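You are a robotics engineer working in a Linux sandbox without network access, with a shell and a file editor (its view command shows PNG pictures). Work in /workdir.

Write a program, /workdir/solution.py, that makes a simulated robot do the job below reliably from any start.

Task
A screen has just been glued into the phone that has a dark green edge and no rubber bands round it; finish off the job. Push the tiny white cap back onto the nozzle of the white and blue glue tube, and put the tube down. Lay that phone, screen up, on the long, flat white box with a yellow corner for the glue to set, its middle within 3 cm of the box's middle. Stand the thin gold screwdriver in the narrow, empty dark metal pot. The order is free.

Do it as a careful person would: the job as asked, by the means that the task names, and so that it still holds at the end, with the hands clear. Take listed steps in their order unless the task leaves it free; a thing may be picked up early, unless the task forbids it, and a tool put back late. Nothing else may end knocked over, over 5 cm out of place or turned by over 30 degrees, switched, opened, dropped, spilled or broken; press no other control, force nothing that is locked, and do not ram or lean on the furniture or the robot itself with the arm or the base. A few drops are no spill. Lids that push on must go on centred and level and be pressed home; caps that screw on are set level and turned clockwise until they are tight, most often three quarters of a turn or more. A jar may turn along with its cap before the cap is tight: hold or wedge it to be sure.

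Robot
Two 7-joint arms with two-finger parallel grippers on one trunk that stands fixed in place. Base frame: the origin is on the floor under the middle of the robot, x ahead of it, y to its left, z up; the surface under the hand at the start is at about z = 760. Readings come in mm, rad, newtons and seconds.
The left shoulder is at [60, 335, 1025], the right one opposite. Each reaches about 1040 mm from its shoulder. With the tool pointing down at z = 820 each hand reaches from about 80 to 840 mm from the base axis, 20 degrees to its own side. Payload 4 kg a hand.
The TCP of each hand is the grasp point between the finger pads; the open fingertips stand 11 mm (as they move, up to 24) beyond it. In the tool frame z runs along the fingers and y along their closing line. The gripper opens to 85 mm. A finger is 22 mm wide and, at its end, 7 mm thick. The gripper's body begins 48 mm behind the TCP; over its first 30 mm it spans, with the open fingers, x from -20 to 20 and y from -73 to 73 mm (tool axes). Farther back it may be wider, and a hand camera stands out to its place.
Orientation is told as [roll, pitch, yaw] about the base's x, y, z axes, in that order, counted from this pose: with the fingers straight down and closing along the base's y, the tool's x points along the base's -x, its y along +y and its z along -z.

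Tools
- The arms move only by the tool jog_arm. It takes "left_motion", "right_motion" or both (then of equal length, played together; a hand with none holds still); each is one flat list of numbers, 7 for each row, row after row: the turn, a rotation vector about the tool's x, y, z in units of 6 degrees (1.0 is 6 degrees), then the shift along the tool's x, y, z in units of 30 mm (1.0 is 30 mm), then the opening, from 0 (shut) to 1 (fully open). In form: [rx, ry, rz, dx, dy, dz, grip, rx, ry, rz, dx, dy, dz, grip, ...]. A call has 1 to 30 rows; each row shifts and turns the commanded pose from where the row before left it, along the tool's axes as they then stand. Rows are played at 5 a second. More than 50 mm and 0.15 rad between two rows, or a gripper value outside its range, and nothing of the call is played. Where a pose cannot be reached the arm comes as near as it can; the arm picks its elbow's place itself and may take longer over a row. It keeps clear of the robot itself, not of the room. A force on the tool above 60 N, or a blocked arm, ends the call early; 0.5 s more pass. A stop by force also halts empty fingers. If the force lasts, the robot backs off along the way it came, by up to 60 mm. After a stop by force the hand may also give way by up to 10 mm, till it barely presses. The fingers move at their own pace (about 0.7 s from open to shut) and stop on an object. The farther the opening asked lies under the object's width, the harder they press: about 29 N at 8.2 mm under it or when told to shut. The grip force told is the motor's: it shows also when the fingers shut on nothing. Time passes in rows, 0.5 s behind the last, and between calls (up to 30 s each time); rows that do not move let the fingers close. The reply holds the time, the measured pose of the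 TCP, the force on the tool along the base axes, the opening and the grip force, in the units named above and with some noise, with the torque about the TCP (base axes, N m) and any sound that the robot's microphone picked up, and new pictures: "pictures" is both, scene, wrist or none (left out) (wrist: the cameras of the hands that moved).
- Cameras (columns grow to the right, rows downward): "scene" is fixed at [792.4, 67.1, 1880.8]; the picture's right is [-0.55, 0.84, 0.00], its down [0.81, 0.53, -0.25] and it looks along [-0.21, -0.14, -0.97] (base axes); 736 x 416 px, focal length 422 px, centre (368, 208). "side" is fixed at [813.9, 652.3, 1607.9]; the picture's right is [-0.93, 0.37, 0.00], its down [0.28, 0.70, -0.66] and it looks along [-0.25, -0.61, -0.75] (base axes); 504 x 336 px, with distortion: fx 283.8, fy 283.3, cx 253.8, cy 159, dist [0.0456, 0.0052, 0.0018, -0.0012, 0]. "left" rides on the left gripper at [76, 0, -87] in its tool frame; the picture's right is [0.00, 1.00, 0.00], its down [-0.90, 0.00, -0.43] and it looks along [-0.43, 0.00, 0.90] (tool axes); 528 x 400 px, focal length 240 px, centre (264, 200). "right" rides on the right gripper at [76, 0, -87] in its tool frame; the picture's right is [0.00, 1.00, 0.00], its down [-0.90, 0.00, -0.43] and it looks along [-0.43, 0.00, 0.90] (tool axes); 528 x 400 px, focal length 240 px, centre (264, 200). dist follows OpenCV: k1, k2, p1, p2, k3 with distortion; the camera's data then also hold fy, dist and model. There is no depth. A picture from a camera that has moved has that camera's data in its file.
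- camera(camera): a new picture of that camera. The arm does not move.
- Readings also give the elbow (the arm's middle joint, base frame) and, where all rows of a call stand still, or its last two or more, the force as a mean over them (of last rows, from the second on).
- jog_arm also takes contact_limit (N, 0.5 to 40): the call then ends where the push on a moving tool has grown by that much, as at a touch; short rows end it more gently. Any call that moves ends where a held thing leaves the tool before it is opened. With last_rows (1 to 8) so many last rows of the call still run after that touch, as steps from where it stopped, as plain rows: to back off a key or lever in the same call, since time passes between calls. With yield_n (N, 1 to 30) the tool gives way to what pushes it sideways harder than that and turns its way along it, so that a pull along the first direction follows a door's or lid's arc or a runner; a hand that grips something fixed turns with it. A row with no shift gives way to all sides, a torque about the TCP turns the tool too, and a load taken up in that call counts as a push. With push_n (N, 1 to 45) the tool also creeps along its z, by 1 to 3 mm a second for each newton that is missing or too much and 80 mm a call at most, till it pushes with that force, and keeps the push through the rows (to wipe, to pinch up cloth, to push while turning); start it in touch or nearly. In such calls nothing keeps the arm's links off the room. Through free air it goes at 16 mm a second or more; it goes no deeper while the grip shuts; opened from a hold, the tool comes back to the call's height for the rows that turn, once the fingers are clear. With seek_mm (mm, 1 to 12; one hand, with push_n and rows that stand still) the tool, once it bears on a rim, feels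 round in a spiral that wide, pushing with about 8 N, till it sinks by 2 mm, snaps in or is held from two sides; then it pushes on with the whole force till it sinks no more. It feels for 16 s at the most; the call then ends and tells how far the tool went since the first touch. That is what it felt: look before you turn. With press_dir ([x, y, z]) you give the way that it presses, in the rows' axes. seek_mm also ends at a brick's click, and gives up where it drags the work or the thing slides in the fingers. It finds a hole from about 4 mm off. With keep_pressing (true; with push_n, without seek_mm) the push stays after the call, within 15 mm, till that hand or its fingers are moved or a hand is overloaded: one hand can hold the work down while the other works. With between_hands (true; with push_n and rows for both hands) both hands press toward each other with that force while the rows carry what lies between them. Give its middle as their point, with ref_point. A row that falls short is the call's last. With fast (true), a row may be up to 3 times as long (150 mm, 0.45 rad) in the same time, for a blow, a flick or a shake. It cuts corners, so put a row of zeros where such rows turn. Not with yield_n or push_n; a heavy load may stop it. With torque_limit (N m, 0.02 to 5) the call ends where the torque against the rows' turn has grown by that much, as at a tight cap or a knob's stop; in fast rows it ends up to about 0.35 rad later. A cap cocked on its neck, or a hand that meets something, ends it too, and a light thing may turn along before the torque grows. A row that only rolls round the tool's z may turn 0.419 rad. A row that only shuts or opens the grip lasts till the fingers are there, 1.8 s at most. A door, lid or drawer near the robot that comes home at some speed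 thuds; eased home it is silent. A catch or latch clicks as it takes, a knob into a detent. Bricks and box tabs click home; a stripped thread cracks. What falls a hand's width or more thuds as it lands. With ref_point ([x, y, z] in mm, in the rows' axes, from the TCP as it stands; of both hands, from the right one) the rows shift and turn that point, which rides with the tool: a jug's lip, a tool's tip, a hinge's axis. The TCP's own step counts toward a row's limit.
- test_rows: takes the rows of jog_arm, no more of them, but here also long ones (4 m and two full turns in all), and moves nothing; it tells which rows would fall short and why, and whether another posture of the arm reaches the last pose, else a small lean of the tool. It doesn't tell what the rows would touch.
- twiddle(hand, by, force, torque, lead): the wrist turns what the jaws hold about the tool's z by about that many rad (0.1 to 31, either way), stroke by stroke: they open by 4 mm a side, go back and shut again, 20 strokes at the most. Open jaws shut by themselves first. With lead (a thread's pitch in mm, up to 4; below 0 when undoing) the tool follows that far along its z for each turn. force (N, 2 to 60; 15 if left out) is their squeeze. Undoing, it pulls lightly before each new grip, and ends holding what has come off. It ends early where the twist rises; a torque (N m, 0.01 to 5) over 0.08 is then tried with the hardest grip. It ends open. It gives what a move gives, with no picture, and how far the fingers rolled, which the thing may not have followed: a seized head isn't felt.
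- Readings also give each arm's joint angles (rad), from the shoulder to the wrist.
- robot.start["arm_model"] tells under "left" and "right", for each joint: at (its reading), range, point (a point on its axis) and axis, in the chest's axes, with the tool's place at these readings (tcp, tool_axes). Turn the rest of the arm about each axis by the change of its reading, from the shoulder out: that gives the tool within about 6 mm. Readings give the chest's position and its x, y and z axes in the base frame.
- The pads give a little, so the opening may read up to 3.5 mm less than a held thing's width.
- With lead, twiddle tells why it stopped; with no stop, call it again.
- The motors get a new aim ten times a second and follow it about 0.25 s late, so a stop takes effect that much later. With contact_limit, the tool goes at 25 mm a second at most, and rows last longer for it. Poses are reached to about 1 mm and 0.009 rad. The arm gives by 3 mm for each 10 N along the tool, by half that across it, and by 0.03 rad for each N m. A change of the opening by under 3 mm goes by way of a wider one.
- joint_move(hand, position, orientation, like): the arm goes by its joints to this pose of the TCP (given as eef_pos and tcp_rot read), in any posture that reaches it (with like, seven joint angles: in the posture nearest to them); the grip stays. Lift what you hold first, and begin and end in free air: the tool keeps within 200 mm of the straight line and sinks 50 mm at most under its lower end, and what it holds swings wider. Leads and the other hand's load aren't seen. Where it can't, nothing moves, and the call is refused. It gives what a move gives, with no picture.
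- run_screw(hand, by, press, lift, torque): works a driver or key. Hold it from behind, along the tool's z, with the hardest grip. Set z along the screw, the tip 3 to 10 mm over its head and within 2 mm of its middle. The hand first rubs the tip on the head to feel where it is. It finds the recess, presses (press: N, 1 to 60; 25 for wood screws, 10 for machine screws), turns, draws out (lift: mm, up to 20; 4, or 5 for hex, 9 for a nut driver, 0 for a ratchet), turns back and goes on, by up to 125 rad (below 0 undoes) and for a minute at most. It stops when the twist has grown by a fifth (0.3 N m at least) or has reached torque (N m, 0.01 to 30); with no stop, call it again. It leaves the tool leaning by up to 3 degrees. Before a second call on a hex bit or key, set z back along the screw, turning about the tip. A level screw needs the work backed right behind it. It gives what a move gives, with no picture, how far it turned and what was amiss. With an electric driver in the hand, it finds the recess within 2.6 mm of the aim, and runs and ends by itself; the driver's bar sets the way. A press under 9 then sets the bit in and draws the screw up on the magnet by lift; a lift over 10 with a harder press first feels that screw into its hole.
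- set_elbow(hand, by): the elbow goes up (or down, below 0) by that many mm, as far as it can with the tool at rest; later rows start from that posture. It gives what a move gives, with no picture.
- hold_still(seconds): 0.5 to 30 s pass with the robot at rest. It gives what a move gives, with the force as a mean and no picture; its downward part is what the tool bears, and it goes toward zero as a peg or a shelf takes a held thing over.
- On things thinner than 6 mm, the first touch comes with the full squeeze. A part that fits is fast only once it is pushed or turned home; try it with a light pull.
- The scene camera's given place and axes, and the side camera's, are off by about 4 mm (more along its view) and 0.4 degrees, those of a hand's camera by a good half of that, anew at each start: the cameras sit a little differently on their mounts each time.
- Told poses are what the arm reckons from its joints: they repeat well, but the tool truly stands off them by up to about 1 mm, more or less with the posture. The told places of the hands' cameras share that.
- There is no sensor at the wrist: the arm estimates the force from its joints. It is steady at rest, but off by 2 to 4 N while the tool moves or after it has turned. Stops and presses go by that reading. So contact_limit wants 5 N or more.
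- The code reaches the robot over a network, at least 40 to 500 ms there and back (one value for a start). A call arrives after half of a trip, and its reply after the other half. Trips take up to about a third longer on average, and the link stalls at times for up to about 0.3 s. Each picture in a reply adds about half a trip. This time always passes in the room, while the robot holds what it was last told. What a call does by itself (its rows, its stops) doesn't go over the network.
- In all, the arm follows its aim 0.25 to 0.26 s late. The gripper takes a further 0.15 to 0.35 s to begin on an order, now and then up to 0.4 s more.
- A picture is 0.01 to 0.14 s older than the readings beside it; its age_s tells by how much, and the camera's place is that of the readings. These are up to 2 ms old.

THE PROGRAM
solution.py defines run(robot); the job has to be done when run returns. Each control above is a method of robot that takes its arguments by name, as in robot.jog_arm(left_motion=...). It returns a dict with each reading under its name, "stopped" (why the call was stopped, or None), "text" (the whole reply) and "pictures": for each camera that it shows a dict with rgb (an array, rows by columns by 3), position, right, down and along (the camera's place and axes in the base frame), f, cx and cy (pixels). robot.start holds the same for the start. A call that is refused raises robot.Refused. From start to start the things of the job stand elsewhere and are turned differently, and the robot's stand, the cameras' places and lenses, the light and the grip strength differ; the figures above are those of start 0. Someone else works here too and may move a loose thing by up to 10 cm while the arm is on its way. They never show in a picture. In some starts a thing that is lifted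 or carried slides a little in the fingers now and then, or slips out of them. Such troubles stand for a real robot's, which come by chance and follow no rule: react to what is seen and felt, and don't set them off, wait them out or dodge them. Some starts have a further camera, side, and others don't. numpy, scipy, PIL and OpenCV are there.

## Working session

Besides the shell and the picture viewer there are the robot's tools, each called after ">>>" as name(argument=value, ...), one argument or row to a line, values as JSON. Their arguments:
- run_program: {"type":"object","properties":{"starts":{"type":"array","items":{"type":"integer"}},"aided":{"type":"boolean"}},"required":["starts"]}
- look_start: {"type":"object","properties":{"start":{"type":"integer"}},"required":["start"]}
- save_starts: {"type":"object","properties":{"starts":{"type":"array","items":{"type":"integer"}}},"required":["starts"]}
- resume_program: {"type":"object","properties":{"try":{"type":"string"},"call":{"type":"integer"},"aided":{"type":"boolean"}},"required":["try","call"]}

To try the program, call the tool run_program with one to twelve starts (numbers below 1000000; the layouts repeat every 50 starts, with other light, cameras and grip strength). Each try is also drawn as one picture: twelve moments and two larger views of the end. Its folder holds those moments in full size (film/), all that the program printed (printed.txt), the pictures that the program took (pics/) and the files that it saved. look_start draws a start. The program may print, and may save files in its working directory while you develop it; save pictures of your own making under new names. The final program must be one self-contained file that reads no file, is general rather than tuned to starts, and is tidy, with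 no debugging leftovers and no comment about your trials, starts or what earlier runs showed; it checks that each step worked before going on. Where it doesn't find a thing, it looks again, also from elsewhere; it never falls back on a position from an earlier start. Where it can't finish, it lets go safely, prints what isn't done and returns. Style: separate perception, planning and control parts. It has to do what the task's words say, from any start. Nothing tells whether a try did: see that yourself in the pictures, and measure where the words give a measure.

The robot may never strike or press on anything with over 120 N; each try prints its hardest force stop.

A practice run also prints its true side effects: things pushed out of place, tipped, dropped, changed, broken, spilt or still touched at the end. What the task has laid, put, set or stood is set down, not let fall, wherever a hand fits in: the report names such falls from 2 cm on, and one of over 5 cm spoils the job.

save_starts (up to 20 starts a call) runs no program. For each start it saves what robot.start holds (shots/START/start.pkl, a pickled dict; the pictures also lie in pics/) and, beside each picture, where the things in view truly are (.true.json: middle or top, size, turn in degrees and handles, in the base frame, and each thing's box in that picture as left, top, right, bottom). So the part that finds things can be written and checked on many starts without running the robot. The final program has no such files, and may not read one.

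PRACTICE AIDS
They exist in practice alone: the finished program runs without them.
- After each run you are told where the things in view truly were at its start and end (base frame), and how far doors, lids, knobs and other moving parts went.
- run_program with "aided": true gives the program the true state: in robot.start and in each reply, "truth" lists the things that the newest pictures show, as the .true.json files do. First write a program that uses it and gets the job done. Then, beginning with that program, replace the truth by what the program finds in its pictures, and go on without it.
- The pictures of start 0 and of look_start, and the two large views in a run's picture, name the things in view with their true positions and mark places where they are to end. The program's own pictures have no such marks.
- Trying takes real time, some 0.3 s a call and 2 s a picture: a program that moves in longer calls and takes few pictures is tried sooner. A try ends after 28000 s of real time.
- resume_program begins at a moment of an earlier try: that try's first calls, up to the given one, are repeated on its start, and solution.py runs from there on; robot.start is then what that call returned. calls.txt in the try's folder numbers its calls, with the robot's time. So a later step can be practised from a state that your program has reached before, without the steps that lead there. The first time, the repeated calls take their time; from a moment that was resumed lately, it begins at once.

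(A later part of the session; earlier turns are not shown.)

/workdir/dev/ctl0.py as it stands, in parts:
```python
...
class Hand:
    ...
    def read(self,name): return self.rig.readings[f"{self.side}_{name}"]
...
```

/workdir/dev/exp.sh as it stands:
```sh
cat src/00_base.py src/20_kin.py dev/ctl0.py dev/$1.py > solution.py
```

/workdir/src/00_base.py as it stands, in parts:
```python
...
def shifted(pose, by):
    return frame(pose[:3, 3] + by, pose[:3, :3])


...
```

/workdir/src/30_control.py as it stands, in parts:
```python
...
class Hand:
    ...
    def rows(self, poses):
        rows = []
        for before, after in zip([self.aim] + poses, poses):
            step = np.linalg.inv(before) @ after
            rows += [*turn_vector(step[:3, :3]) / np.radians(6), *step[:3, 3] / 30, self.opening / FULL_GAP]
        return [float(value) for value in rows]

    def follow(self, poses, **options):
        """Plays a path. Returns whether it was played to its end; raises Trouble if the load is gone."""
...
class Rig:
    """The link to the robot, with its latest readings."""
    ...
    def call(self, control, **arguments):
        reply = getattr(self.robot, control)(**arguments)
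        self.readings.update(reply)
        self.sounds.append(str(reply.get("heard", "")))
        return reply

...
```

View /workdir/runs/008_start2/film.png

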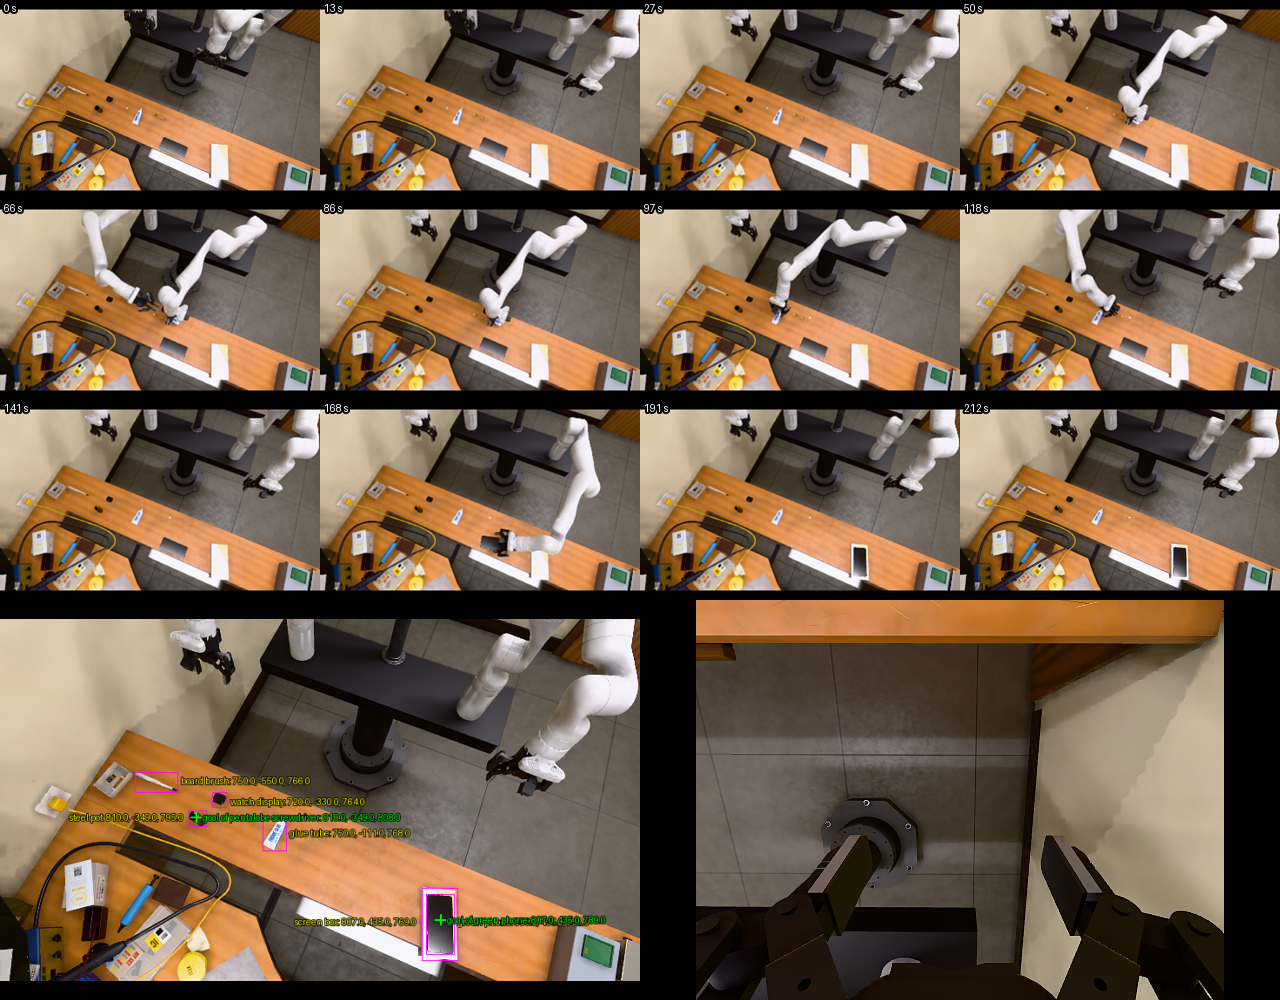

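```bash
cd /workdir; grep -B2 -A3 "SHORT" runs/008_start2/printed.txt | cut -c1-250 | head -22; grep "heard: snap" runs/008_start2/printed.txt | cut -c120-; cat > dev/e4.py <<'E'
import io,contextlib
def run(robot):
    g=Rig(robot); L,R=g.left,g.right; L.opening=R.opening=0
    g.call('hold_still',seconds=.5)
    f0=np.array(R.read('wrist_force')); l0=np.array(L.read('wrist_force')); p0=R.pose; lp0=L.pose
    z=p0[:3,2]
    def rep(r):
        f=p0[:3,:3].T@(np.array(R.read('wrist_force'))-f0); l=p0[:3,:3].T@(np.array(L.read('wrist_force'))-l0)
        print((p0[:3,:3].T@(R.pose-p0)[:3,3]).round(1),(p0[:3,:3].T@(L.pose-lp0)[:3,3]).round(1),f.round(1),l.round(1),r.get('heard'),r['stopped'])
    with contextlib.redirect_stdout(io.StringIO()):
        r=R.follow([shifted(p0,z*d) for d in np.arange(3,51,3)],contact_limit=17)
    rep(r); rep(g.call('hold_still',seconds=.5))
    for i in range(16):
        R.aim=shifted(R.aim,0*z); t=shifted(R.aim,-z*2)
        r=g.call('jog_arm',right_motion=R.rows([t]*3),pictures='none'); R.aim=t; rep(r)
        if r.get('heard'): break
E
sh dev/exp.sh e4
```

```text
PICK tube left 30.0
  31 l [ 734.7 -112.5  851.6] gap 56.3 F [-2.1, 0.2, 2.9] q [ 0.7  1.1 -0.   0.7  0.4  0.9 -0.9] 
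SHORT (np.float64(4.76635761354088), np.float64(0.0062338945168699))
  32 l [ 734.  -110.9  928.5] gap 56.3 F [-0.3, 2.6, 2.4] q [ 0.7  1.1 -0.   0.6  0.4  1.1 -0.8] 
  34 l [ 732.9 -111.2  947. ] gap 56.3 F [-1.7, 1.2, 1.0] q [ 0.7  1.1  0.   0.6  0.4  1.1 -0.8] 
  35 l [ 732.9 -111.1  847.7] gap 56.3 F [2.0, 0.7, 2.1] q [ 0.7  1.1  0.   0.7  0.4  0.9 -0.9] 
--
  86 r [ 441.  -430.1 1001.2] gap 85.3 F [-2.0, -1.3, 2.3] q [-1.   0.2 -0.8  1.9  0.1  0.9  0.1] 
  90 l [737.  -95.7 803.5] gap 33.9 F [-2.0, -1.8, -0.6] q [ 0.7  1.2  0.1  0.8  0.4  0.8 -0.9] (array([0., 1., 1.]), -91.0, 84)
SHORT (np.float64(20.017492350442005), np.float64(0.0256922948022634))
  91 l [738.  -95.6 884.1] gap 33.9 F [-1.6, -1.6, -0.9] q [ 0.7  1.1  0.1  0.7  0.3  1.  -0.8] (array([-0.,  0.,  1.]), -91.0, 84)
  92 l [ 733.5 -110.4  916. ] gap 33.1 F [-2.7, -0.4, -2.2] q [ 0.7  1.1  0.   0.6  0.4  1.1 -0.8] (array([-1.,  1.,  2.]), -93.0, 84)
  94 l [ 733.7 -112.1  815.4] gap 33.1 F [-3.8, -0.8, 0.0] q [ 0.7  1.2  0.1  0.8  0.4  0.8 -0.9] (array([-1.,  1.,  1.]), -93.0, 84)
--
PUSH phone [-5.20000000e+01 -1.15463195e-14 -0.00000000e+00] [815.70119735 154.85331439 764.        ] -74.72482792901451
  146 l [890.8 215.4 852.8] gap 0.0 F [2.3, -0.3, 0.1] q [ 0.2  1.1  0.   0.7  0.1  0.8 -0.2] 
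SHORT (np.float64(5.49229998509233), np.float64(0.011604911434818437))
  147 l [890.5 216.  928.1] gap 0.0 F [1.7, 0.9, -2.0] q [ 0.2  1.1  0.   0.6  0.1  1.  -0.2] 
  149 l [890.1 218.3 947.6] gap 0.0 F [2.0, -0.8, -0.2] q [ 0.2  1.1  0.   0.5  0.1  1.  -0.2] 
  150 l [889.8 218.  848.8] gap 0.0 F [2.6, -0.2, -0.4] q [ 0.2  1.1  0.   0.7  0.1  0.8 -0.2] 
-8.0, 60) heard: snap stopped in row 12 (right hand): the force on the tool changed by as much as was asked; the commanded pose now lies on the row's line, as far along as the tool got
```

>>> resume_program(
  try="005_start0",
  call=23,
  aided=true,
)

```text
start 0: the program ran to its end; ended at 55 s after 8 calls; force stops 0; side effects: glue tube was pushed out of place; glue tube is still touched; glue tube/cap is still touched; picture: runs/009_start0/film.png
truly, at the start (base frame, mm): glue tube middle [650.0, -61.0, 768.0], turned -90.0 degrees; green phone middle [713.0, 58.0, 764.0], turned -90.0 degrees; screen box middle [724.0, 353.0, 769.0], turned -76.0 degrees; pentalobe screwdriver middle [593.0, 131.0, 764.0], turned 122.0 degrees; steel pot middle [708.0, -428.0, 795.0], turned -37.0 degrees; glue cap middle [630.0, -150.0, 769.0], turned -90.0 degrees; watch display middle [620.0, -280.0, 764.0], turned -90.0 degrees
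truly, at the end (base frame, mm): glue tube middle [602.0, 32.0, 825.0], turned -3.0 degrees; green phone middle [713.0, 58.0, 764.0], turned -90.0 degrees; screen box middle [724.0, 353.0, 769.0], turned -76.0 degrees; pentalobe screwdriver middle [593.0, 131.0, 764.0], turned 122.0 degrees; steel pot middle [708.0, -428.0, 795.0], turned -37.0 degrees; glue cap middle [600.0, -26.0, 865.0], turned -90.0 degrees; watch display middle [620.0, -280.0, 764.0], turned -90.0 degrees; phone pouch middle [937.0, -270.0, 767.0], turned -87.0 degrees; solder sucker plunger middle [918.0, -334.0, 772.0], slid to -0.0 (shut 0.0, open 24.0); used tissue middle [1026.0, -135.0, 766.0], its own corners [[1027.0, -92.0, 765.0], [987.0, -153.0, 760.0], [1034.0, -173.0, 773.0], [1062.0, -123.0, 777.0]], 93% lying open
truly, parts that move: solder sucker plunger slides from 0 (shut) to 24 (open) mm: -0 at the start, -0 to -0 on the way, -0 at the end
[ 1.5  0.3 31.2] [ 1.7 -0.4 14.6] [-0.8 -5.5  0.9] [-2.9 -2.3  0.6] snap stopped in row 15 (right hand): the force on the tool changed by as much as was asked; the commanded pose now lies on the row's line, as far along as the tool got
[ 1.3  0.6 31.1] [ 1.3  0.1 14.7] [ 0.9 -5.5  1.6] [-3.2 -3.5  0.1] None None
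[ 1.   0.9 29.7] [ 0.9  0.  13.2] [ 2.9 -6.4  2.5] [-3.3 -2.3 -0.3] None None
[ 0.6  0.3 28.4] [ 0.8  0.  11.8] [ 2.3 -5.6  4. ] [-3.4 -2.7 -0.8] None None
[ 0.4  0.5 27.7] [ 0.7 -0.1 10.7] [ 2.6 -5.1  5.1] [-5.6 -2.5 -1.4] None None
[ 0.1  0.6 26.2] [0.4 0.3 9.8] [ 2.4 -6.   6.4] [-4.8 -3.1 -3.8] None None
[ 0.2  0.2 21.8] [ 2.2 -0.3 14.7] [-3.1 -6.3  1.2] [ 0.5 -2.   1.8] pop None
```

```bash
cd /workdir && ls -la . src dev runs shots | head -120 && wc -l src/*.py dev/*.py
```

```text
.:
total 48
drwxr-xr-x  8 agent agent  4096 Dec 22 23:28 .
drwxr-xr-x 22 root  root   4096 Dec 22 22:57 ..
drwxr-xr-x  2 agent agent  4096 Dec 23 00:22 dev
drwxr-xr-x  2 agent agent  4096 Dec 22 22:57 pics
drwxr-xr-x  9 agent agent  4096 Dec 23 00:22 runs
drwxr-xr-x 37 agent agent  4096 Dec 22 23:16 shots
-rw-r--r--  1 agent agent 10598 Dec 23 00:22 solution.py
drwxr-xr-x  2 agent agent  4096 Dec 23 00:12 src
drwxr-xr-x  3 agent agent  4096 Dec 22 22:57 start0

dev:
total 4544
drwxr-xr-x 2 agent agent    4096 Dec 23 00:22 .
drwxr-xr-x 8 agent agent    4096 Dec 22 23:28 ..
-rw-r--r-- 1 agent agent     138 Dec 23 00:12 aided.sh
-rw-r--r-- 1 agent agent     278 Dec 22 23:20 crop.py
-rw-r--r-- 1 agent agent    3259 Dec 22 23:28 ctl0.py
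-rw-r--r-- 1 agent agent    1362 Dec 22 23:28 e1.py
-rw-r--r-- 1 agent agent    1131 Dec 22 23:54 e2.py
-rw-r--r-- 1 agent agent    1222 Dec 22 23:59 e3.py
-rw-r--r-- 1 agent agent     905 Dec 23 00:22 e4.py
-rw-r--r-- 1 agent agent      69 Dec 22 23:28 exp.sh
-rw-r--r-- 1 agent agent    8025 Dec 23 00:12 job0.py
-rw-r--r-- 1 agent agent    2136 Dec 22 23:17 lib0.py
-rw-r--r-- 1 agent agent 1818867 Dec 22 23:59 m1.png
-rw-r--r-- 1 agent agent 2749665 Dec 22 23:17 m2.png
-rw-r--r-- 1 agent agent     811 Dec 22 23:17 mont.py
-rw-r--r-- 1 agent agent     561 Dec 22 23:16 summ.py
-rw-r--r-- 1 agent agent     990 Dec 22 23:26 t1.py
-rw-r--r-- 1 agent agent    1471 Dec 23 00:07 t2.py
-rw-r--r-- 1 agent agent     532 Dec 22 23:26 tri.py
-rw-r--r-- 1 agent agent    1300 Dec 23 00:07 truth.py

runs:
total 36
drwxr-xr-x 9 agent agent 4096 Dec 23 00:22 .
drwxr-xr-x 8 agent agent 4096 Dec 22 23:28 ..
drwxr-xr-x 4 agent agent 4096 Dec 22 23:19 003_start0
drwxr-xr-x 4 agent agent 4096 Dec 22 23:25 004_start0
drwxr-xr-x 4 agent agent 4096 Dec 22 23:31 005_start0
drwxr-xr-x 4 agent agent 4096 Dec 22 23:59 006_start0
drwxr-xr-x 4 agent agent 4096 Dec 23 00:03 007_start0
drwxr-xr-x 4 agent agent 4096 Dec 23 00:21 008_start2
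drwxr-xr-x 3 agent agent 4096 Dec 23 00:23 009_start0

shots:
total 148
drwxr-xr-x 37 agent agent 4096 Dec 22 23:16 .
drwxr-xr-x  8 agent agent 4096 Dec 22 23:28 ..
drwxr-xr-x  3 agent agent 4096 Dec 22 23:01 0
drwxr-xr-x  3 agent agent 4096 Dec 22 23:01 1
drwxr-xr-x  3 agent agent 4096 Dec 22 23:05 10
drwxr-xr-x  3 agent agent 4096 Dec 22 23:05 11
drwxr-xr-x  3 agent agent 4096 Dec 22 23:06 12
drwxr-xr-x  3 agent agent 4096 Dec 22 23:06 13
drwxr-xr-x  3 agent agent 4096 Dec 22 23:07 14
drwxr-xr-x  3 agent agent 4096 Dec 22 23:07 15
drwxr-xr-x  3 agent agent 4096 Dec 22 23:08 16
drwxr-xr-x  3 agent agent 4096 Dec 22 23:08 17
drwxr-xr-x  3 agent agent 4096 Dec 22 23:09 18
drwxr-xr-x  3 agent agent 4096 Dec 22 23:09 19
drwxr-xr-x  3 agent agent 4096 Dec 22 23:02 2
drwxr-xr-x  3 agent agent 4096 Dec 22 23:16 20
drwxr-xr-x  3 agent agent 4096 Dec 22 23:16 21
drwxr-xr-x  3 agent agent 4096 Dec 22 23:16 22
drwxr-xr-x  3 agent agent 4096 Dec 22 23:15 23
drwxr-xr-x  3 agent agent 4096 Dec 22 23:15 24
drwxr-xr-x  3 agent agent 4096 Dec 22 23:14 25
drwxr-xr-x  3 agent agent 4096 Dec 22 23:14 26
drwxr-xr-x  3 agent agent 4096 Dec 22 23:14 27
drwxr-xr-x  3 agent agent 4096 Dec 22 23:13 28
drwxr-xr-x  3 agent agent 4096 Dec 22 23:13 29
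drwxr-xr-x  3 agent agent 4096 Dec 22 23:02 3
drwxr-xr-x  3 agent agent 4096 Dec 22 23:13 30
drwxr-xr-x  3 agent agent 4096 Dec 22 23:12 31
drwxr-xr-x  3 agent agent 4096 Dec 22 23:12 32
drwxr-xr-x  3 agent agent 4096 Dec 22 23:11 33
drwxr-xr-x  3 agent agent 4096 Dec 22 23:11 34
drwxr-xr-x  3 agent agent 4096 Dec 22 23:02 4
drwxr-xr-x  3 agent agent 4096 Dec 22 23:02 5
drwxr-xr-x  3 agent agent 4096 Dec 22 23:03 6
drwxr-xr-x  3 agent agent 4096 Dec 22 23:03 7
drwxr-xr-x  3 agent agent 4096 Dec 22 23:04 8
drwxr-xr-x  3 agent agent 4096 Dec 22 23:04 9

src:
total 52
drwxr-xr-x 2 agent agent  4096 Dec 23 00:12 .
drwxr-xr-x 8 agent agent  4096 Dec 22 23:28 ..
-rw-r--r-- 1 agent agent  2027 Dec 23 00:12 00_base.py
-rw-r--r-- 1 agent agent  3019 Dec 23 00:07 05_things.py
-rw-r--r-- 1 agent agent   891 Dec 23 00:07 18_bench.py
-rw-r--r-- 1 agent agent  4407 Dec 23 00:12 20_kin.py
-rw-r--r-- 1 agent agent 14511 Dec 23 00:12 22_plan.py
-rw-r--r-- 1 agent agent  4639 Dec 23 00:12 30_control.py
   77 src/00_base.py
   79 src/05_things.py
   20 src/18_bench.py
   84 src/20_kin.py
  283 src/22_plan.py
  117 src/30_control.py
    7 dev/crop.py
   62 dev/ctl0.py
   26 dev/e1.py
   21 dev/e2.py
   21 dev/e3.py
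   16 dev/e4.py
  128 dev/job0.py
   40 dev/lib0.py
   13 dev/mont.py
    9 dev/summ.py
   17 dev/t1.py
   21 dev/t2.py
   10 dev/tri.py
   25 dev/truth.py
 1076 total
```

```bash
cd /workdir && cat src/00_base.py src/05_things.py src/18_bench.py src/20_kin.py
```

```text
"""Finish a phone repair: cap the glue tube, stand the screwdriver in its pot, lay the phone on its box.

Lengths are in mm and angles in radians. Poses are 4 x 4 matrices, in the base frame unless named otherwise.
The file has four parts: perception, planning, control and the job that strings them together.
"""
import itertools
from dataclasses import dataclass, field

import cv2
import numpy as np
from scipy import ndimage, optimize, spatial
from scipy.spatial.transform import Rotation

BENCH_Z = 760.0
SIDES = ("left", "right")
OUTWARD = {"left": 1, "right": -1}
X, Y, Z = np.eye(3)
TOOL_DOWN = np.diag([-1.0, 1.0, -1.0])
FULL_GAP = 85.0


class Trouble(Exception):
    """A step did not work out."""


def unit(v):
    v = np.asarray(v, float)
    return v / np.linalg.norm(v, axis=-1, keepdims=True)


def turn(axis, angle):
    return Rotation.from_rotvec(unit(axis) * angle).as_matrix()


def turn_vector(rotation):
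    return Rotation.from_matrix(rotation).as_rotvec()


def heading(yaw):
    return np.array([np.cos(yaw), np.sin(yaw), 0.0])


def wrap(angle, period=2 * np.pi):
    return (angle + period / 2) % period - period / 2


def frame(position, rotation=np.eye(3)):
    pose = np.eye(4)
    pose[:3, :3], pose[:3, 3] = rotation, position
    return pose


def axes_from(z, x):
    """The rotation with this z axis whose x axis comes nearest to the given one."""
    z = unit(z)
    x = unit(x - z * (x @ z))
    return np.column_stack([x, np.cross(z, x), z])


def shifted(pose, by):
    return frame(pose[:3, 3] + by, pose[:3, :3])


def apply(pose, points):
    return np.asarray(points, float) @ pose[:3, :3].T + pose[:3, 3]


def pose_gap(a, b):
    """Distance and angle between two poses."""
    return np.linalg.norm(a[:3, 3] - b[:3, 3]), np.linalg.norm(turn_vector(a[:3, :3].T @ b[:3, :3]))


def finger_reach(gap):
    """How far the fingertips stand beyond the TCP at this opening."""
    return float(np.interp(gap, [0, 9, 20, 40, 60, 74.5, 85], [23.9, 24.3, 24.1, 22.6, 19.0, 15.3, 11.0]))


# Length, width and height of each thing. Its x axis runs along its length: to the nozzle, the tip or the mouth.
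SIZES = {"tube": (102, 42, 24), "cap": (18, 11, 11), "driver": (100, 8, 8),
         "phone": (158, 74, 8), "box": (190, 95, 18), "pot": (32, 32, 70)}
TUBE_RISE = np.radians(6)
POT_FLOOR = 3.0


@dataclass
class Thing:
    name: str
    pose: np.ndarray
    size: tuple

    @classmethod
    def lying(cls, name, place, yaw, base=BENCH_Z):
        size, rotation = SIZES[name], turn(Z, yaw)
        height = size[2] / 2
        if name == "tube":
            rotation, height = rotation @ turn(Y, -TUBE_RISE), 8.0
        return cls(name, frame([place[0], place[1], base + height], rotation), size)

    @classmethod
    def standing(cls, name, place, yaw=0.0, base=BENCH_Z):
        size = SIZES[name]
        return cls(name, frame([place[0], place[1], base + size[0] / 2], turn(Z, yaw) @ turn(Y, np.pi / 2)), size)

    def at(self, pose):
        return Thing(self.name, pose, self.size)

    @property
    def centre(self):
        return self.pose[:3, 3]

    @property
    def axis(self):
        return self.pose[:3, 0]

    @property
    def front(self):
        return self.centre + self.axis * self.size[0] / 2

    @property
    def yaw(self):
        return np.arctan2(-self.pose[0, 1], self.pose[1, 1])

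    @property
    def upright(self):
        return abs(self.axis[2]) > 0.7

    def corners(self):
        return apply(self.pose, np.array(list(itertools.product((-0.5, 0.5), repeat=3))) * self.size)

    def points(self):
        grid = [np.linspace(-s / 2, s / 2, 2 + int(s / 12)) for s in self.size]
        return apply(self.pose, np.array(list(itertools.product(*grid))))

    def distance(self, points):
        outside = np.abs((points - self.centre) @ self.pose[:3, :3]) - np.array(self.size) / 2
        return np.linalg.norm(np.maximum(outside, 0), axis=-1) + np.minimum(outside.max(-1), 0)


def hand_parts(gap):
    """The hand as prisms in the tool frame, each given by two rectangles (x from, x to, y from, y to, z).

    The first two are the finger pads.
    """
    tip, half = finger_reach(gap), gap / 2
    knuckle = 46 + 27 * gap / FULL_GAP
    finger = [[(-11, 11, half, half + 7.5, tip), (-11, 11, half, half + 7.5, tip - 38)],
              [(-9, 9, half + 7, half + 12, tip - 9), (-11, 11, half + 7, half + 18, tip - 38)],
              [(-19, 19, half + 2, half + 21, tip - 38), (-20, 20, 8, knuckle, -62)]]
    parts = [[(a, b, s * c, s * d, z) for a, b, c, d, z in part] for part in finger for s in (1, -1)]
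    for rectangle, near, far in [((-20, 20, -knuckle, knuckle), -57, -78), ((-34, 34, -34, 34), -78, -310),
                                 ((38, 101, -14, 14), -76, -112), ((38, 87, -48, 48), -137, -165),
                                 ((-58, -38, -15, 15), -77, -115)]:
        parts.append([(*rectangle, near), (*rectangle, far)])
    return [np.array([[[(x, y, r[4]) for y in r[2:4]] for x in r[:2]] for r in part], float) for part in parts]


@dataclass
class Bench:
    """What is known of the bench: the job's things, other things, and the x of its near edge."""
    things: dict = field(default_factory=dict)
    clutter: list = field(default_factory=list)
    near_edge: float = 0.0
    DEPTH = 250.0

    def distance(self, points, ignore=()):
        others = [thing for name, thing in self.things.items() if name not in ignore] + self.clutter
        return min([np.inf] + [thing.distance(points).min() for thing in others])

    def has_room(self, thing, space, margin=15.0):
        """Whether a thing would lie this far from all others and, with a margin, that far within the bench."""
        points = thing.points()
        depth = points[:, 0] - self.near_edge
        inside = depth.min() > 15 and (not margin or depth.max() < self.DEPTH - margin)
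        return inside and self.distance(points, [thing.name]) > space


# ======================================================================================================
# Planning
# ======================================================================================================

class Kinematics:
    """Forward and inverse kinematics of one arm, for many poses at once."""

    REST = np.array([0.0, 0.8, 0.0, 1.1, 0.0, 1.2, 0.0])
    LEAST_BEND = 0.33

    def __init__(self, model, chest):
        self.at = np.array(model["at"])
        self.limits = np.array(model["range"])
        self.limits[3, 0] = self.LEAST_BEND - 0.1
        self.points = apply(chest, model["point"])
        self.axes = unit(np.array(model["axis"]) @ chest[:3, :3].T)
        tool_axes = np.array(model["tool_axes"])
        self.tool = chest @ frame(model["tcp"], axes_from(tool_axes[2], tool_axes[0]))
        self.shoulder = self.points[1]

    def forward(self, joints):
        """Tool poses, and the points and axes of the joints, for rows of joint angles."""
        moved = np.tile(np.eye(4), (len(joints), 1, 1))
        points, axes = [], []
        for point, axis, angles in zip(self.points, self.axes, (joints - self.at).T):
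            points.append(moved[:, :3, :3] @ point + moved[:, :3, 3])
            axes.append(moved[:, :3, :3] @ axis)
            step = np.tile(np.eye(4), (len(joints), 1, 1))
            step[:, :3, :3] = Rotation.from_rotvec(np.outer(angles, axis)).as_matrix()
            step[:, :3, 3] = point - step[:, :3, :3] @ point
            moved = moved @ step
        return moved @ self.tool, np.stack(points, 1), np.stack(axes, 1)

    def solve(self, targets):
        """Joint angles with the elbow up, and how far they stay from their limits (below 0: out of reach)."""
        targets = np.asarray(targets).reshape(-1, 4, 4)
        joints = np.tile(self.REST, (len(targets), 1))
        for _ in range(30):
            tool, points, axes = self.forward(joints)
            error = np.hstack([(targets[:, :3, 3] - tool[:, :3, 3]) / 300,
                               turn_vector(targets[:, :3, :3] @ tool[:, :3, :3].transpose(0, 2, 1))])
            jacobian = np.concatenate([np.cross(axes, tool[:, None, :3, 3] - points) / 300, axes], 2)
            normal = jacobian @ jacobian.transpose(0, 2, 1) + np.diag([1e-4, 1e-4, 1, 1e-4, 1e-4, 1e-4, 1e-4])
            pull = (jacobian @ error[:, :, None])[:, :, 0]
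            pull[:, 2] -= joints[:, 2]
            step = np.linalg.solve(normal, pull[:, :, None])[:, :, 0]
            step /= np.maximum(1, np.abs(step[:, :6]).max(1, keepdims=True) / 0.4)
            joints += step
            joints[:, :6] = np.clip(joints[:, :6], *self.limits[:6].T)
            joints[:, 6] = wrap(joints[:, 6])
        margin = np.minimum(joints - self.limits[:, 0], self.limits[:, 1] - joints).min(1) - 0.1
        margin[np.linalg.norm(error, axis=1) > 0.004] = -1
        return joints, margin

    def yaw_between(self, start, end):
        """The turn about the vertical that the tool makes when the joints go straight from start to end."""
        tool = self.forward(np.linspace(start, end, 25))[0][:, :3, :3]
        return turn_vector(tool[1:] @ tool[:-1].transpose(0, 2, 1))[:, 2].sum()


def straight_path(start, end, yaw_hint=0.0, step=40.0, turn_step=0.13):
    """Poses along a straight line, turning about the vertical in the sense that is nearest to the hint."""
    qx, qy, qz, qw = Rotation.from_matrix(end[:3, :3] @ start[:3, :3].T).as_quat()
    yaw = yaw_hint + wrap(2 * np.arctan2(qz, qw) - yaw_hint)
    lean = turn_vector(turn(Z, -yaw) @ end[:3, :3] @ start[:3, :3].T)
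    way = end[:3, 3] - start[:3, 3]
    count = int(np.ceil(max(np.linalg.norm(way) / step, np.hypot(yaw, np.linalg.norm(lean)) / turn_step, 1e-3)))
    shares = np.arange(1, count + 1) / count
    if count > 2:
        shares = np.concatenate([[0.35 / count], shares[:-1], [1 - 0.35 / count, 1]])
    return [frame(start[:3, 3] + way * s, turn(Z, yaw * s) @ Rotation.from_rotvec(lean * s).as_matrix() @ start[:3, :3])
            for s in shares]


def densify(poses):
    """The same path without repeats and with every step short enough for one row."""
    path = [poses[0]]
    for pose in poses[1:]:
        distance, angle = pose_gap(path[-1], pose)
        if distance > 0.2 or angle > 0.002:
            path += straight_path(path[-1], pose, step=45, turn_step=0.14)
    return path[1:] or poses[-1:]
```

```bash
cd /workdir && cat src/22_plan.py
```

```text
def hand_points(gap):
    """Points that fill the finger pads, and points that fill the rest of the hand."""
    clouds = []
    for part in hand_parts(gap):
        for axis in range(3):
            near, far = part.take(0, axis), part.take(1, axis)
            count = 2 + int(np.linalg.norm(far - near, axis=-1).max() / (6 if len(clouds) < 2 else 16))
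            part = np.linspace(near, far, count, axis=axis)
        clouds.append(part.reshape(-1, 3))
    return np.vstack(clouds[:2]), np.vstack(clouds[2:])


def leaning(yaw, lean):
    """The tool pointing down and leaning towards this heading, with its camera on that side."""
    return axes_from(heading(yaw) * np.sin(lean) - Z * np.cos(lean), heading(yaw))


def pinch_pose(spot, yaw, lean, width, lowest):
    """The tool pose whose pads hold the spot squarely, with the fingertips ending at the height lowest."""
    rotation, slope = leaning(yaw, lean), max(abs(lean), 1e-3)
    depth = spot[2] - lowest
    towards = np.sign(lean) if lean else 1.0
    middle = (min(22 * np.cos(slope), depth / np.tan(slope)) - depth * np.tan(slope)) / 2
    corner = spot - heading(yaw) * towards * middle - Z * depth
    return frame(corner - rotation @ [-11 * towards, 0, finger_reach(width)], rotation)


@dataclass
class Grip:
    """How a kind of thing is held: its width there, the least gap that still means it is held, the opening to
    come with, and the fingertips' height over its support."""
    width: float
    least: float
    opening: float
    floor: float


GRIPS = {"tube": Grip(35, 15, 56, 2.0), "cap": Grip(10.5, 4, 34, 4.0),
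         "driver": Grip(7, 2.5, 28, 0.6), "phone": Grip(74, 60, 85, 0.8)}
HOVER = 60.0


@dataclass
class Grasp:
    side: str
    tool: np.ndarray
    thing: Thing
    cost: float

    def tool_for(self, thing_pose):
        return thing_pose @ np.linalg.inv(self.thing.pose) @ self.tool


@dataclass
class Push:
    side: str
    start: np.ndarray
    way: np.ndarray
    outcome: Thing


class Planner:
    """Chooses grasps, places and paths that the arms reach and that keep clear of what is on the bench."""

    REACH = 715.0
    HAND_LENGTH = 309.5
    SIDE_LIMIT = 650.0

    def __init__(self, kinematics, bench):
        self.kinematics, self.bench = kinematics, bench

    def clearance(self, tool, gap, ignore=(), load=None):
        """The least distance from the hand, and from points that it carries, to the things around."""
        pads, body = (apply(tool, cloud) for cloud in hand_points(gap))
        points = np.vstack([pads, body] + ([] if load is None else [apply(tool, load)]))
        return min(self.bench.distance(points, ignore), 2 * (body[:, 2].min() - BENCH_Z),
                   self.SIDE_LIMIT - np.abs(points[:, 1]).max())

    def costs(self, side, tools, gap, ignore=(), rise=HOVER, least=5.0):
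        """What each tool pose costs, coming down on it from this much higher; infinite where it can't be taken."""
        tools = np.array(tools)
        raised = tools.copy()
        raised[:, 2, 3] += rise
        joints, margin = self.kinematics[side].solve(np.concatenate([tools, raised]))
        margin = np.minimum(margin, 2.75 - np.abs(joints[:, 6])).reshape(2, -1).min(0)
        crossing = -OUTWARD[side] * np.stack([tools[:, 1, 3], tools[:, 1, 3] - self.HAND_LENGTH * tools[:, 1, 2]])
        costs = np.full(len(tools), np.inf)
        for k in np.flatnonzero((margin > 0) & (crossing[0] < 290) & (crossing[1] < 270)):
            room = min(self.clearance(shifted(tools[k], Z * up), gap, ignore) for up in (0, 30))
            if room > least:
                costs[k] = 2 * max(0, 0.3 - margin[k]) + max(0, 20 - room) / 12 + max(0, crossing[:, k].max()) / 500
        return costs

    def within_reach(self, side, tool):
        """The pose, drawn level towards the shoulder as far as is needed to reach it."""
        arm = tool[:3, 3] - tool[:3, 2] * self.HAND_LENGTH - self.kinematics[side].shoulder
        excess = np.linalg.norm(arm[:2]) - np.sqrt(max(self.REACH ** 2 - arm[2] ** 2, 0))
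        return shifted(tool, -unit(arm * [1, 1, 0]) * max(excess, 0))

    def route(self, side, start, joints, end, gap, load=None, ignore=()):
        """The lowest clear path between two poses that keeps the wrist within its range, or None."""
        kinematics = self.kinematics[side]
        hint = kinematics.yaw_between(joints, kinematics.solve(end)[0][0])
        cloud = np.vstack([*hand_points(gap)] + ([] if load is None else [load]))
        level = [start] + straight_path(start, end, hint)
        far = pose_gap(start, end)[0] > 60 or pose_gap(start, end)[1] > 0.3
        floor = BENCH_Z + (25 if load is not None or not far else 115)
        for lift in range(0, 161, 20):
            lows = np.array([apply(pose, cloud)[:, 2].min() for pose in level])
            path = [self.within_reach(side, shifted(pose, Z * max(0, floor + lift - low)))
                    for pose, low in zip(level, lows)]
            rooms = np.array([self.clearance(pose, gap, ignore, load) for pose in path])
            ends = min(self.clearance(pose, gap, ignore, load) for pose in (start, end))
            if rooms.min() > (25 if far else min(15, ends - 1)):
                return densify([start] + path + [end])
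        return None

    def grasps(self, thing, sides, along, yaws, leans, liked_lean):
        """The grasps of a thing at a spot along its length, best first. Leans are in degrees."""
        grip = GRIPS[thing.name]
        spot = thing.centre + thing.axis * along
        support = thing.corners()[:, 2].min() if thing.name == "phone" else BENCH_Z
        choices = list(itertools.product(yaws, leans))
        tools = [pinch_pose(spot, yaw, np.radians(lean), grip.width, support + grip.floor) for yaw, lean in choices]
        ignore = [thing.name] + (["box"] if support > BENCH_Z + 5 else [])
        found = [Grasp(side, tool, thing, cost + abs(lean - liked_lean) / 60)
                 for side in sides
                 for tool, (_, lean), cost in zip(tools, choices, self.costs(side, tools, grip.opening, ignore, least=3))
                 if cost < np.inf]
        return sorted(found, key=lambda grasp: grasp.cost)

    def middle_grasps(self, thing, sides=SIDES):
        """Any grasp across the middle of a lying thing."""
        along = {"tube": 10, "driver": -12, "phone": 0}[thing.name]
        return self.grasps(thing, sides, along, [thing.yaw, thing.yaw + np.pi], range(-15, 51, 5), 0)

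    def tube_grasps(self, tube):
        """Grasps for the left hand that leave the nozzle free and in its camera's view."""
        return self.grasps(tube, ["left"], 10, [tube.yaw + np.pi], range(0, 41, 5), 15)

    def cap_grasps(self, cap):
        """Grasps for the right hand that leave the mouth free."""
        if cap.upright:
            return self.grasps(cap, ["right"], 0, np.radians(range(0, 360, 15)), range(0, 31, 5), -30)
        return self.grasps(cap, ["right"], -1, [cap.yaw], range(30, 51, 5), 50)

    def driver_grasps(self, driver):
        """Grasps at the handle's end, with the tip in the camera's view."""
        return self.grasps(driver, SIDES, -36, [driver.yaw], range(20, 51, 5), 30)

    def placement(self, grasp, targets, ignore=(), rise=HOVER):
        """The best of the (thing's pose, cost) targets for this grasp, as (cost, thing's pose)."""
        tools = [grasp.tool_for(pose) for pose, _ in targets]
        costs = self.costs(grasp.side, tools, GRIPS[grasp.thing.name].opening, [grasp.thing.name, *ignore], rise)
        costs += [cost for _, cost in targets]
        return costs.min(), targets[costs.argmin()][0]

    def transfer(self, grasps, place):
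        """The grasp that is best both for picking and for the placement that place(grasp) finds, or None."""
        totals = [grasp.cost + place(grasp)[0] for grasp in grasps]
        return grasps[int(np.argmin(totals))] if totals and min(totals) < np.inf else None

    def into_pot(self, grasp):
        pot = self.bench.things["pot"]
        targets = [(Thing.standing("driver", pot.centre, yaw, BENCH_Z + POT_FLOOR).pose, 0.0)
                   for yaw in np.radians(range(0, 360, 12))]
        return self.placement(grasp, targets, ["pot"], rise=95)

    def onto_box(self, grasp):
        box = self.bench.things["box"]
        targets = [(Thing.lying("phone", box.centre, box.yaw + off, BENCH_Z + box.size[2]).pose,
                    1.5 * abs(wrap(off, np.pi))) for off in np.radians(range(0, 360, 6))]
        return self.placement(grasp, targets, ["box"], rise=45)

    def driver_grasp(self, driver):
        return self.transfer(self.driver_grasps(driver), self.into_pot)

    def phone_grasp(self, phone):
        return self.transfer(self.middle_grasps(phone), self.onto_box)

    def meeting(self, tube_grasp, cap_grasp):
        """Where the tube is held out and how the cap comes onto it, as the poses of the two when joined."""
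        best, least = None, np.inf
        spins = np.radians(range(-180, 180, 15))
        for dx, y, height, rise in itertools.product((110, 60, 160), (-10, 50, -70), (85, 130), np.radians([30, 45, 15])):
            nozzle = np.array([0, -np.cos(rise), np.sin(rise)])
            mouth = np.array([self.bench.near_edge + dx, y, BENCH_Z + height])
            tube = frame(mouth - nozzle * SIZES["tube"][0] / 2, turn(Z, -np.pi / 2) @ turn(Y, -rise))
            left = tube_grasp.tool_for(tube)
            cost = self.costs("left", [left], GRIPS["tube"].opening, ["tube", "cap"], rise=20, least=20)[0]
            cost += (abs(dx - 110) + abs(y + 10) + height - 85) / 200 + abs(rise - np.radians(30))
            if cost >= least or self.bench.distance(tube_grasp.thing.at(tube).points(), ["tube", "cap"]) < 12:
                continue
            caps = [cap_seat(tube) @ frame([0, 0, 0], turn(X, spin)) for spin in spins]
            rights = [cap_grasp.tool_for(cap) for cap in caps]
            costs = sum(self.costs("right", [shifted(tool, nozzle * back) for tool in rights], GRIPS["cap"].opening,
                                   ["tube", "cap"], rise=20, least=15) for back in (0, 60))
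            costs += [cost + 1 - tool[0, 0] for tool in rights]
            for k in np.argsort(costs):
                if costs[k] < least and hands_apart(left, rights[k]) > 12:
                    best, least = (tube, caps[k]), costs[k]
        return best

    def relocation(self, thing, suits):
        """A grasp and a free place on the bench from which the thing can be taken as suits(thing) demands."""
        grasps = self.middle_grasps(thing)
        if not grasps:
            return None
        middle = np.array([self.bench.near_edge + 110, 0.0])
        spots = [middle + (dx, dy) for dx in range(-45, 106, 30) for dy in range(-300, 301, 30)]
        spots.sort(key=lambda spot: np.linalg.norm(spot - middle) + 0.4 * np.linalg.norm(spot - thing.centre[:2]))
        for spot, yaw in itertools.product(spots, np.radians([45, 0, 90, 135, 180, 225, 270, 315])):
            goal = Thing.lying(thing.name, spot, yaw)
            if self.bench.has_room(goal, 22) and suits(goal):
                grasp = self.transfer(grasps, lambda grasp: self.placement(grasp, [(goal.pose, 0.0)]))
                if grasp:
                    return grasp, goal
        return None

    def push(self, thing, suits):
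        """A pull on the far side of a lying thing, with shut fingers, after which it suits or is at least nearer."""
        across = thing.pose[:3, 1] * -np.sign(thing.pose[0, 1])
        length, width, height = thing.size
        fallback = None
        for distance, share in itertools.product((25, 40, 55, 70, 90, 110), (0.7, -0.7, 0.4, -0.4, 0.0)):
            touch = thing.centre + heading(thing.yaw) * share * length / 2 - across * width / 2
            sweep = slide(thing, touch, across * distance)
            if not all(self.bench.has_room(stage, 6, margin=0) for stage in sweep):
                continue
            done = suits(sweep[-1]) and suits(sweep[-2])
            if not done and fallback and sweep[-1].centre[0] >= fallback.outcome.centre[0]:
                continue
            push = self.push_from(touch, across, distance, sweep[-1])
            if push and done:
                return push
            fallback = push or fallback
        return fallback

    def push_from(self, touch, across, distance, outcome):
        yaw, run_up = np.arctan2(-across[1], -across[0]), 12.0
        choices = list(itertools.product(np.radians([0, 15, -15, 30, -30]), np.radians(range(0, 51, 5))))
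        tools = []
        for off, lean in choices:
            rotation = leaning(yaw + off, lean)
            corner = touch - across * (run_up + 6 * np.tan(lean) + 7 * abs(np.sin(off)))
            tools.append(frame([*corner[:2], BENCH_Z + 2] - rotation @ [-11, 0, finger_reach(0)], rotation))
        way = across * (distance + run_up)
        best, least = None, np.inf
        for side in SIDES:
            costs = (self.costs(side, tools, 0, [outcome.name]) + [abs(off) + lean for off, lean in choices]
                     + self.costs(side, [shifted(tool, way) for tool in tools], 0, [outcome.name]))
            if costs.min() < least:
                best, least = Push(side, tools[costs.argmin()], way, outcome), costs.min()
        return best


def cap_seat(tube_pose):
    """The pose of the cap when it sits on the tube."""
    return tube_pose @ frame([(SIZES["tube"][0] + SIZES["cap"][0]) / 2, 0, 0], turn(Z, np.pi))


def hands_apart(left, right):
    """The least distance between the hand that holds the tube and the hand that lets go of the cap."""
    clouds = [apply(tool, np.vstack(hand_points(gap)))
              for tool, gap in ((left, GRIPS["tube"].width), (right, GRIPS["cap"].opening))]
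    return spatial.cKDTree(clouds[0]).query(clouds[1])[0].min()


def slide(thing, touch, way):
    """The stages that a flat thing passes when one point of it is pushed along the bench."""
    steps = int(np.linalg.norm(way) / 8) + 1
    gyration = (0.38 * np.hypot(*thing.size[:2])) ** 2
    grabbed = apply(np.linalg.inv(thing.pose), touch)
    stages = [thing]
    for _ in range(steps):
        now = stages[-1]
        lever = now.pose[:3, :3] @ grabbed
        sideways = np.array([-lever[1], lever[0]])
        shift = np.linalg.solve(np.eye(2) + np.outer(sideways, sideways) / gyration, way[:2] / steps)
        stages.append(Thing.lying(thing.name, now.centre[:2] + shift, now.yaw + sideways @ shift / gyration))
    return stages
```

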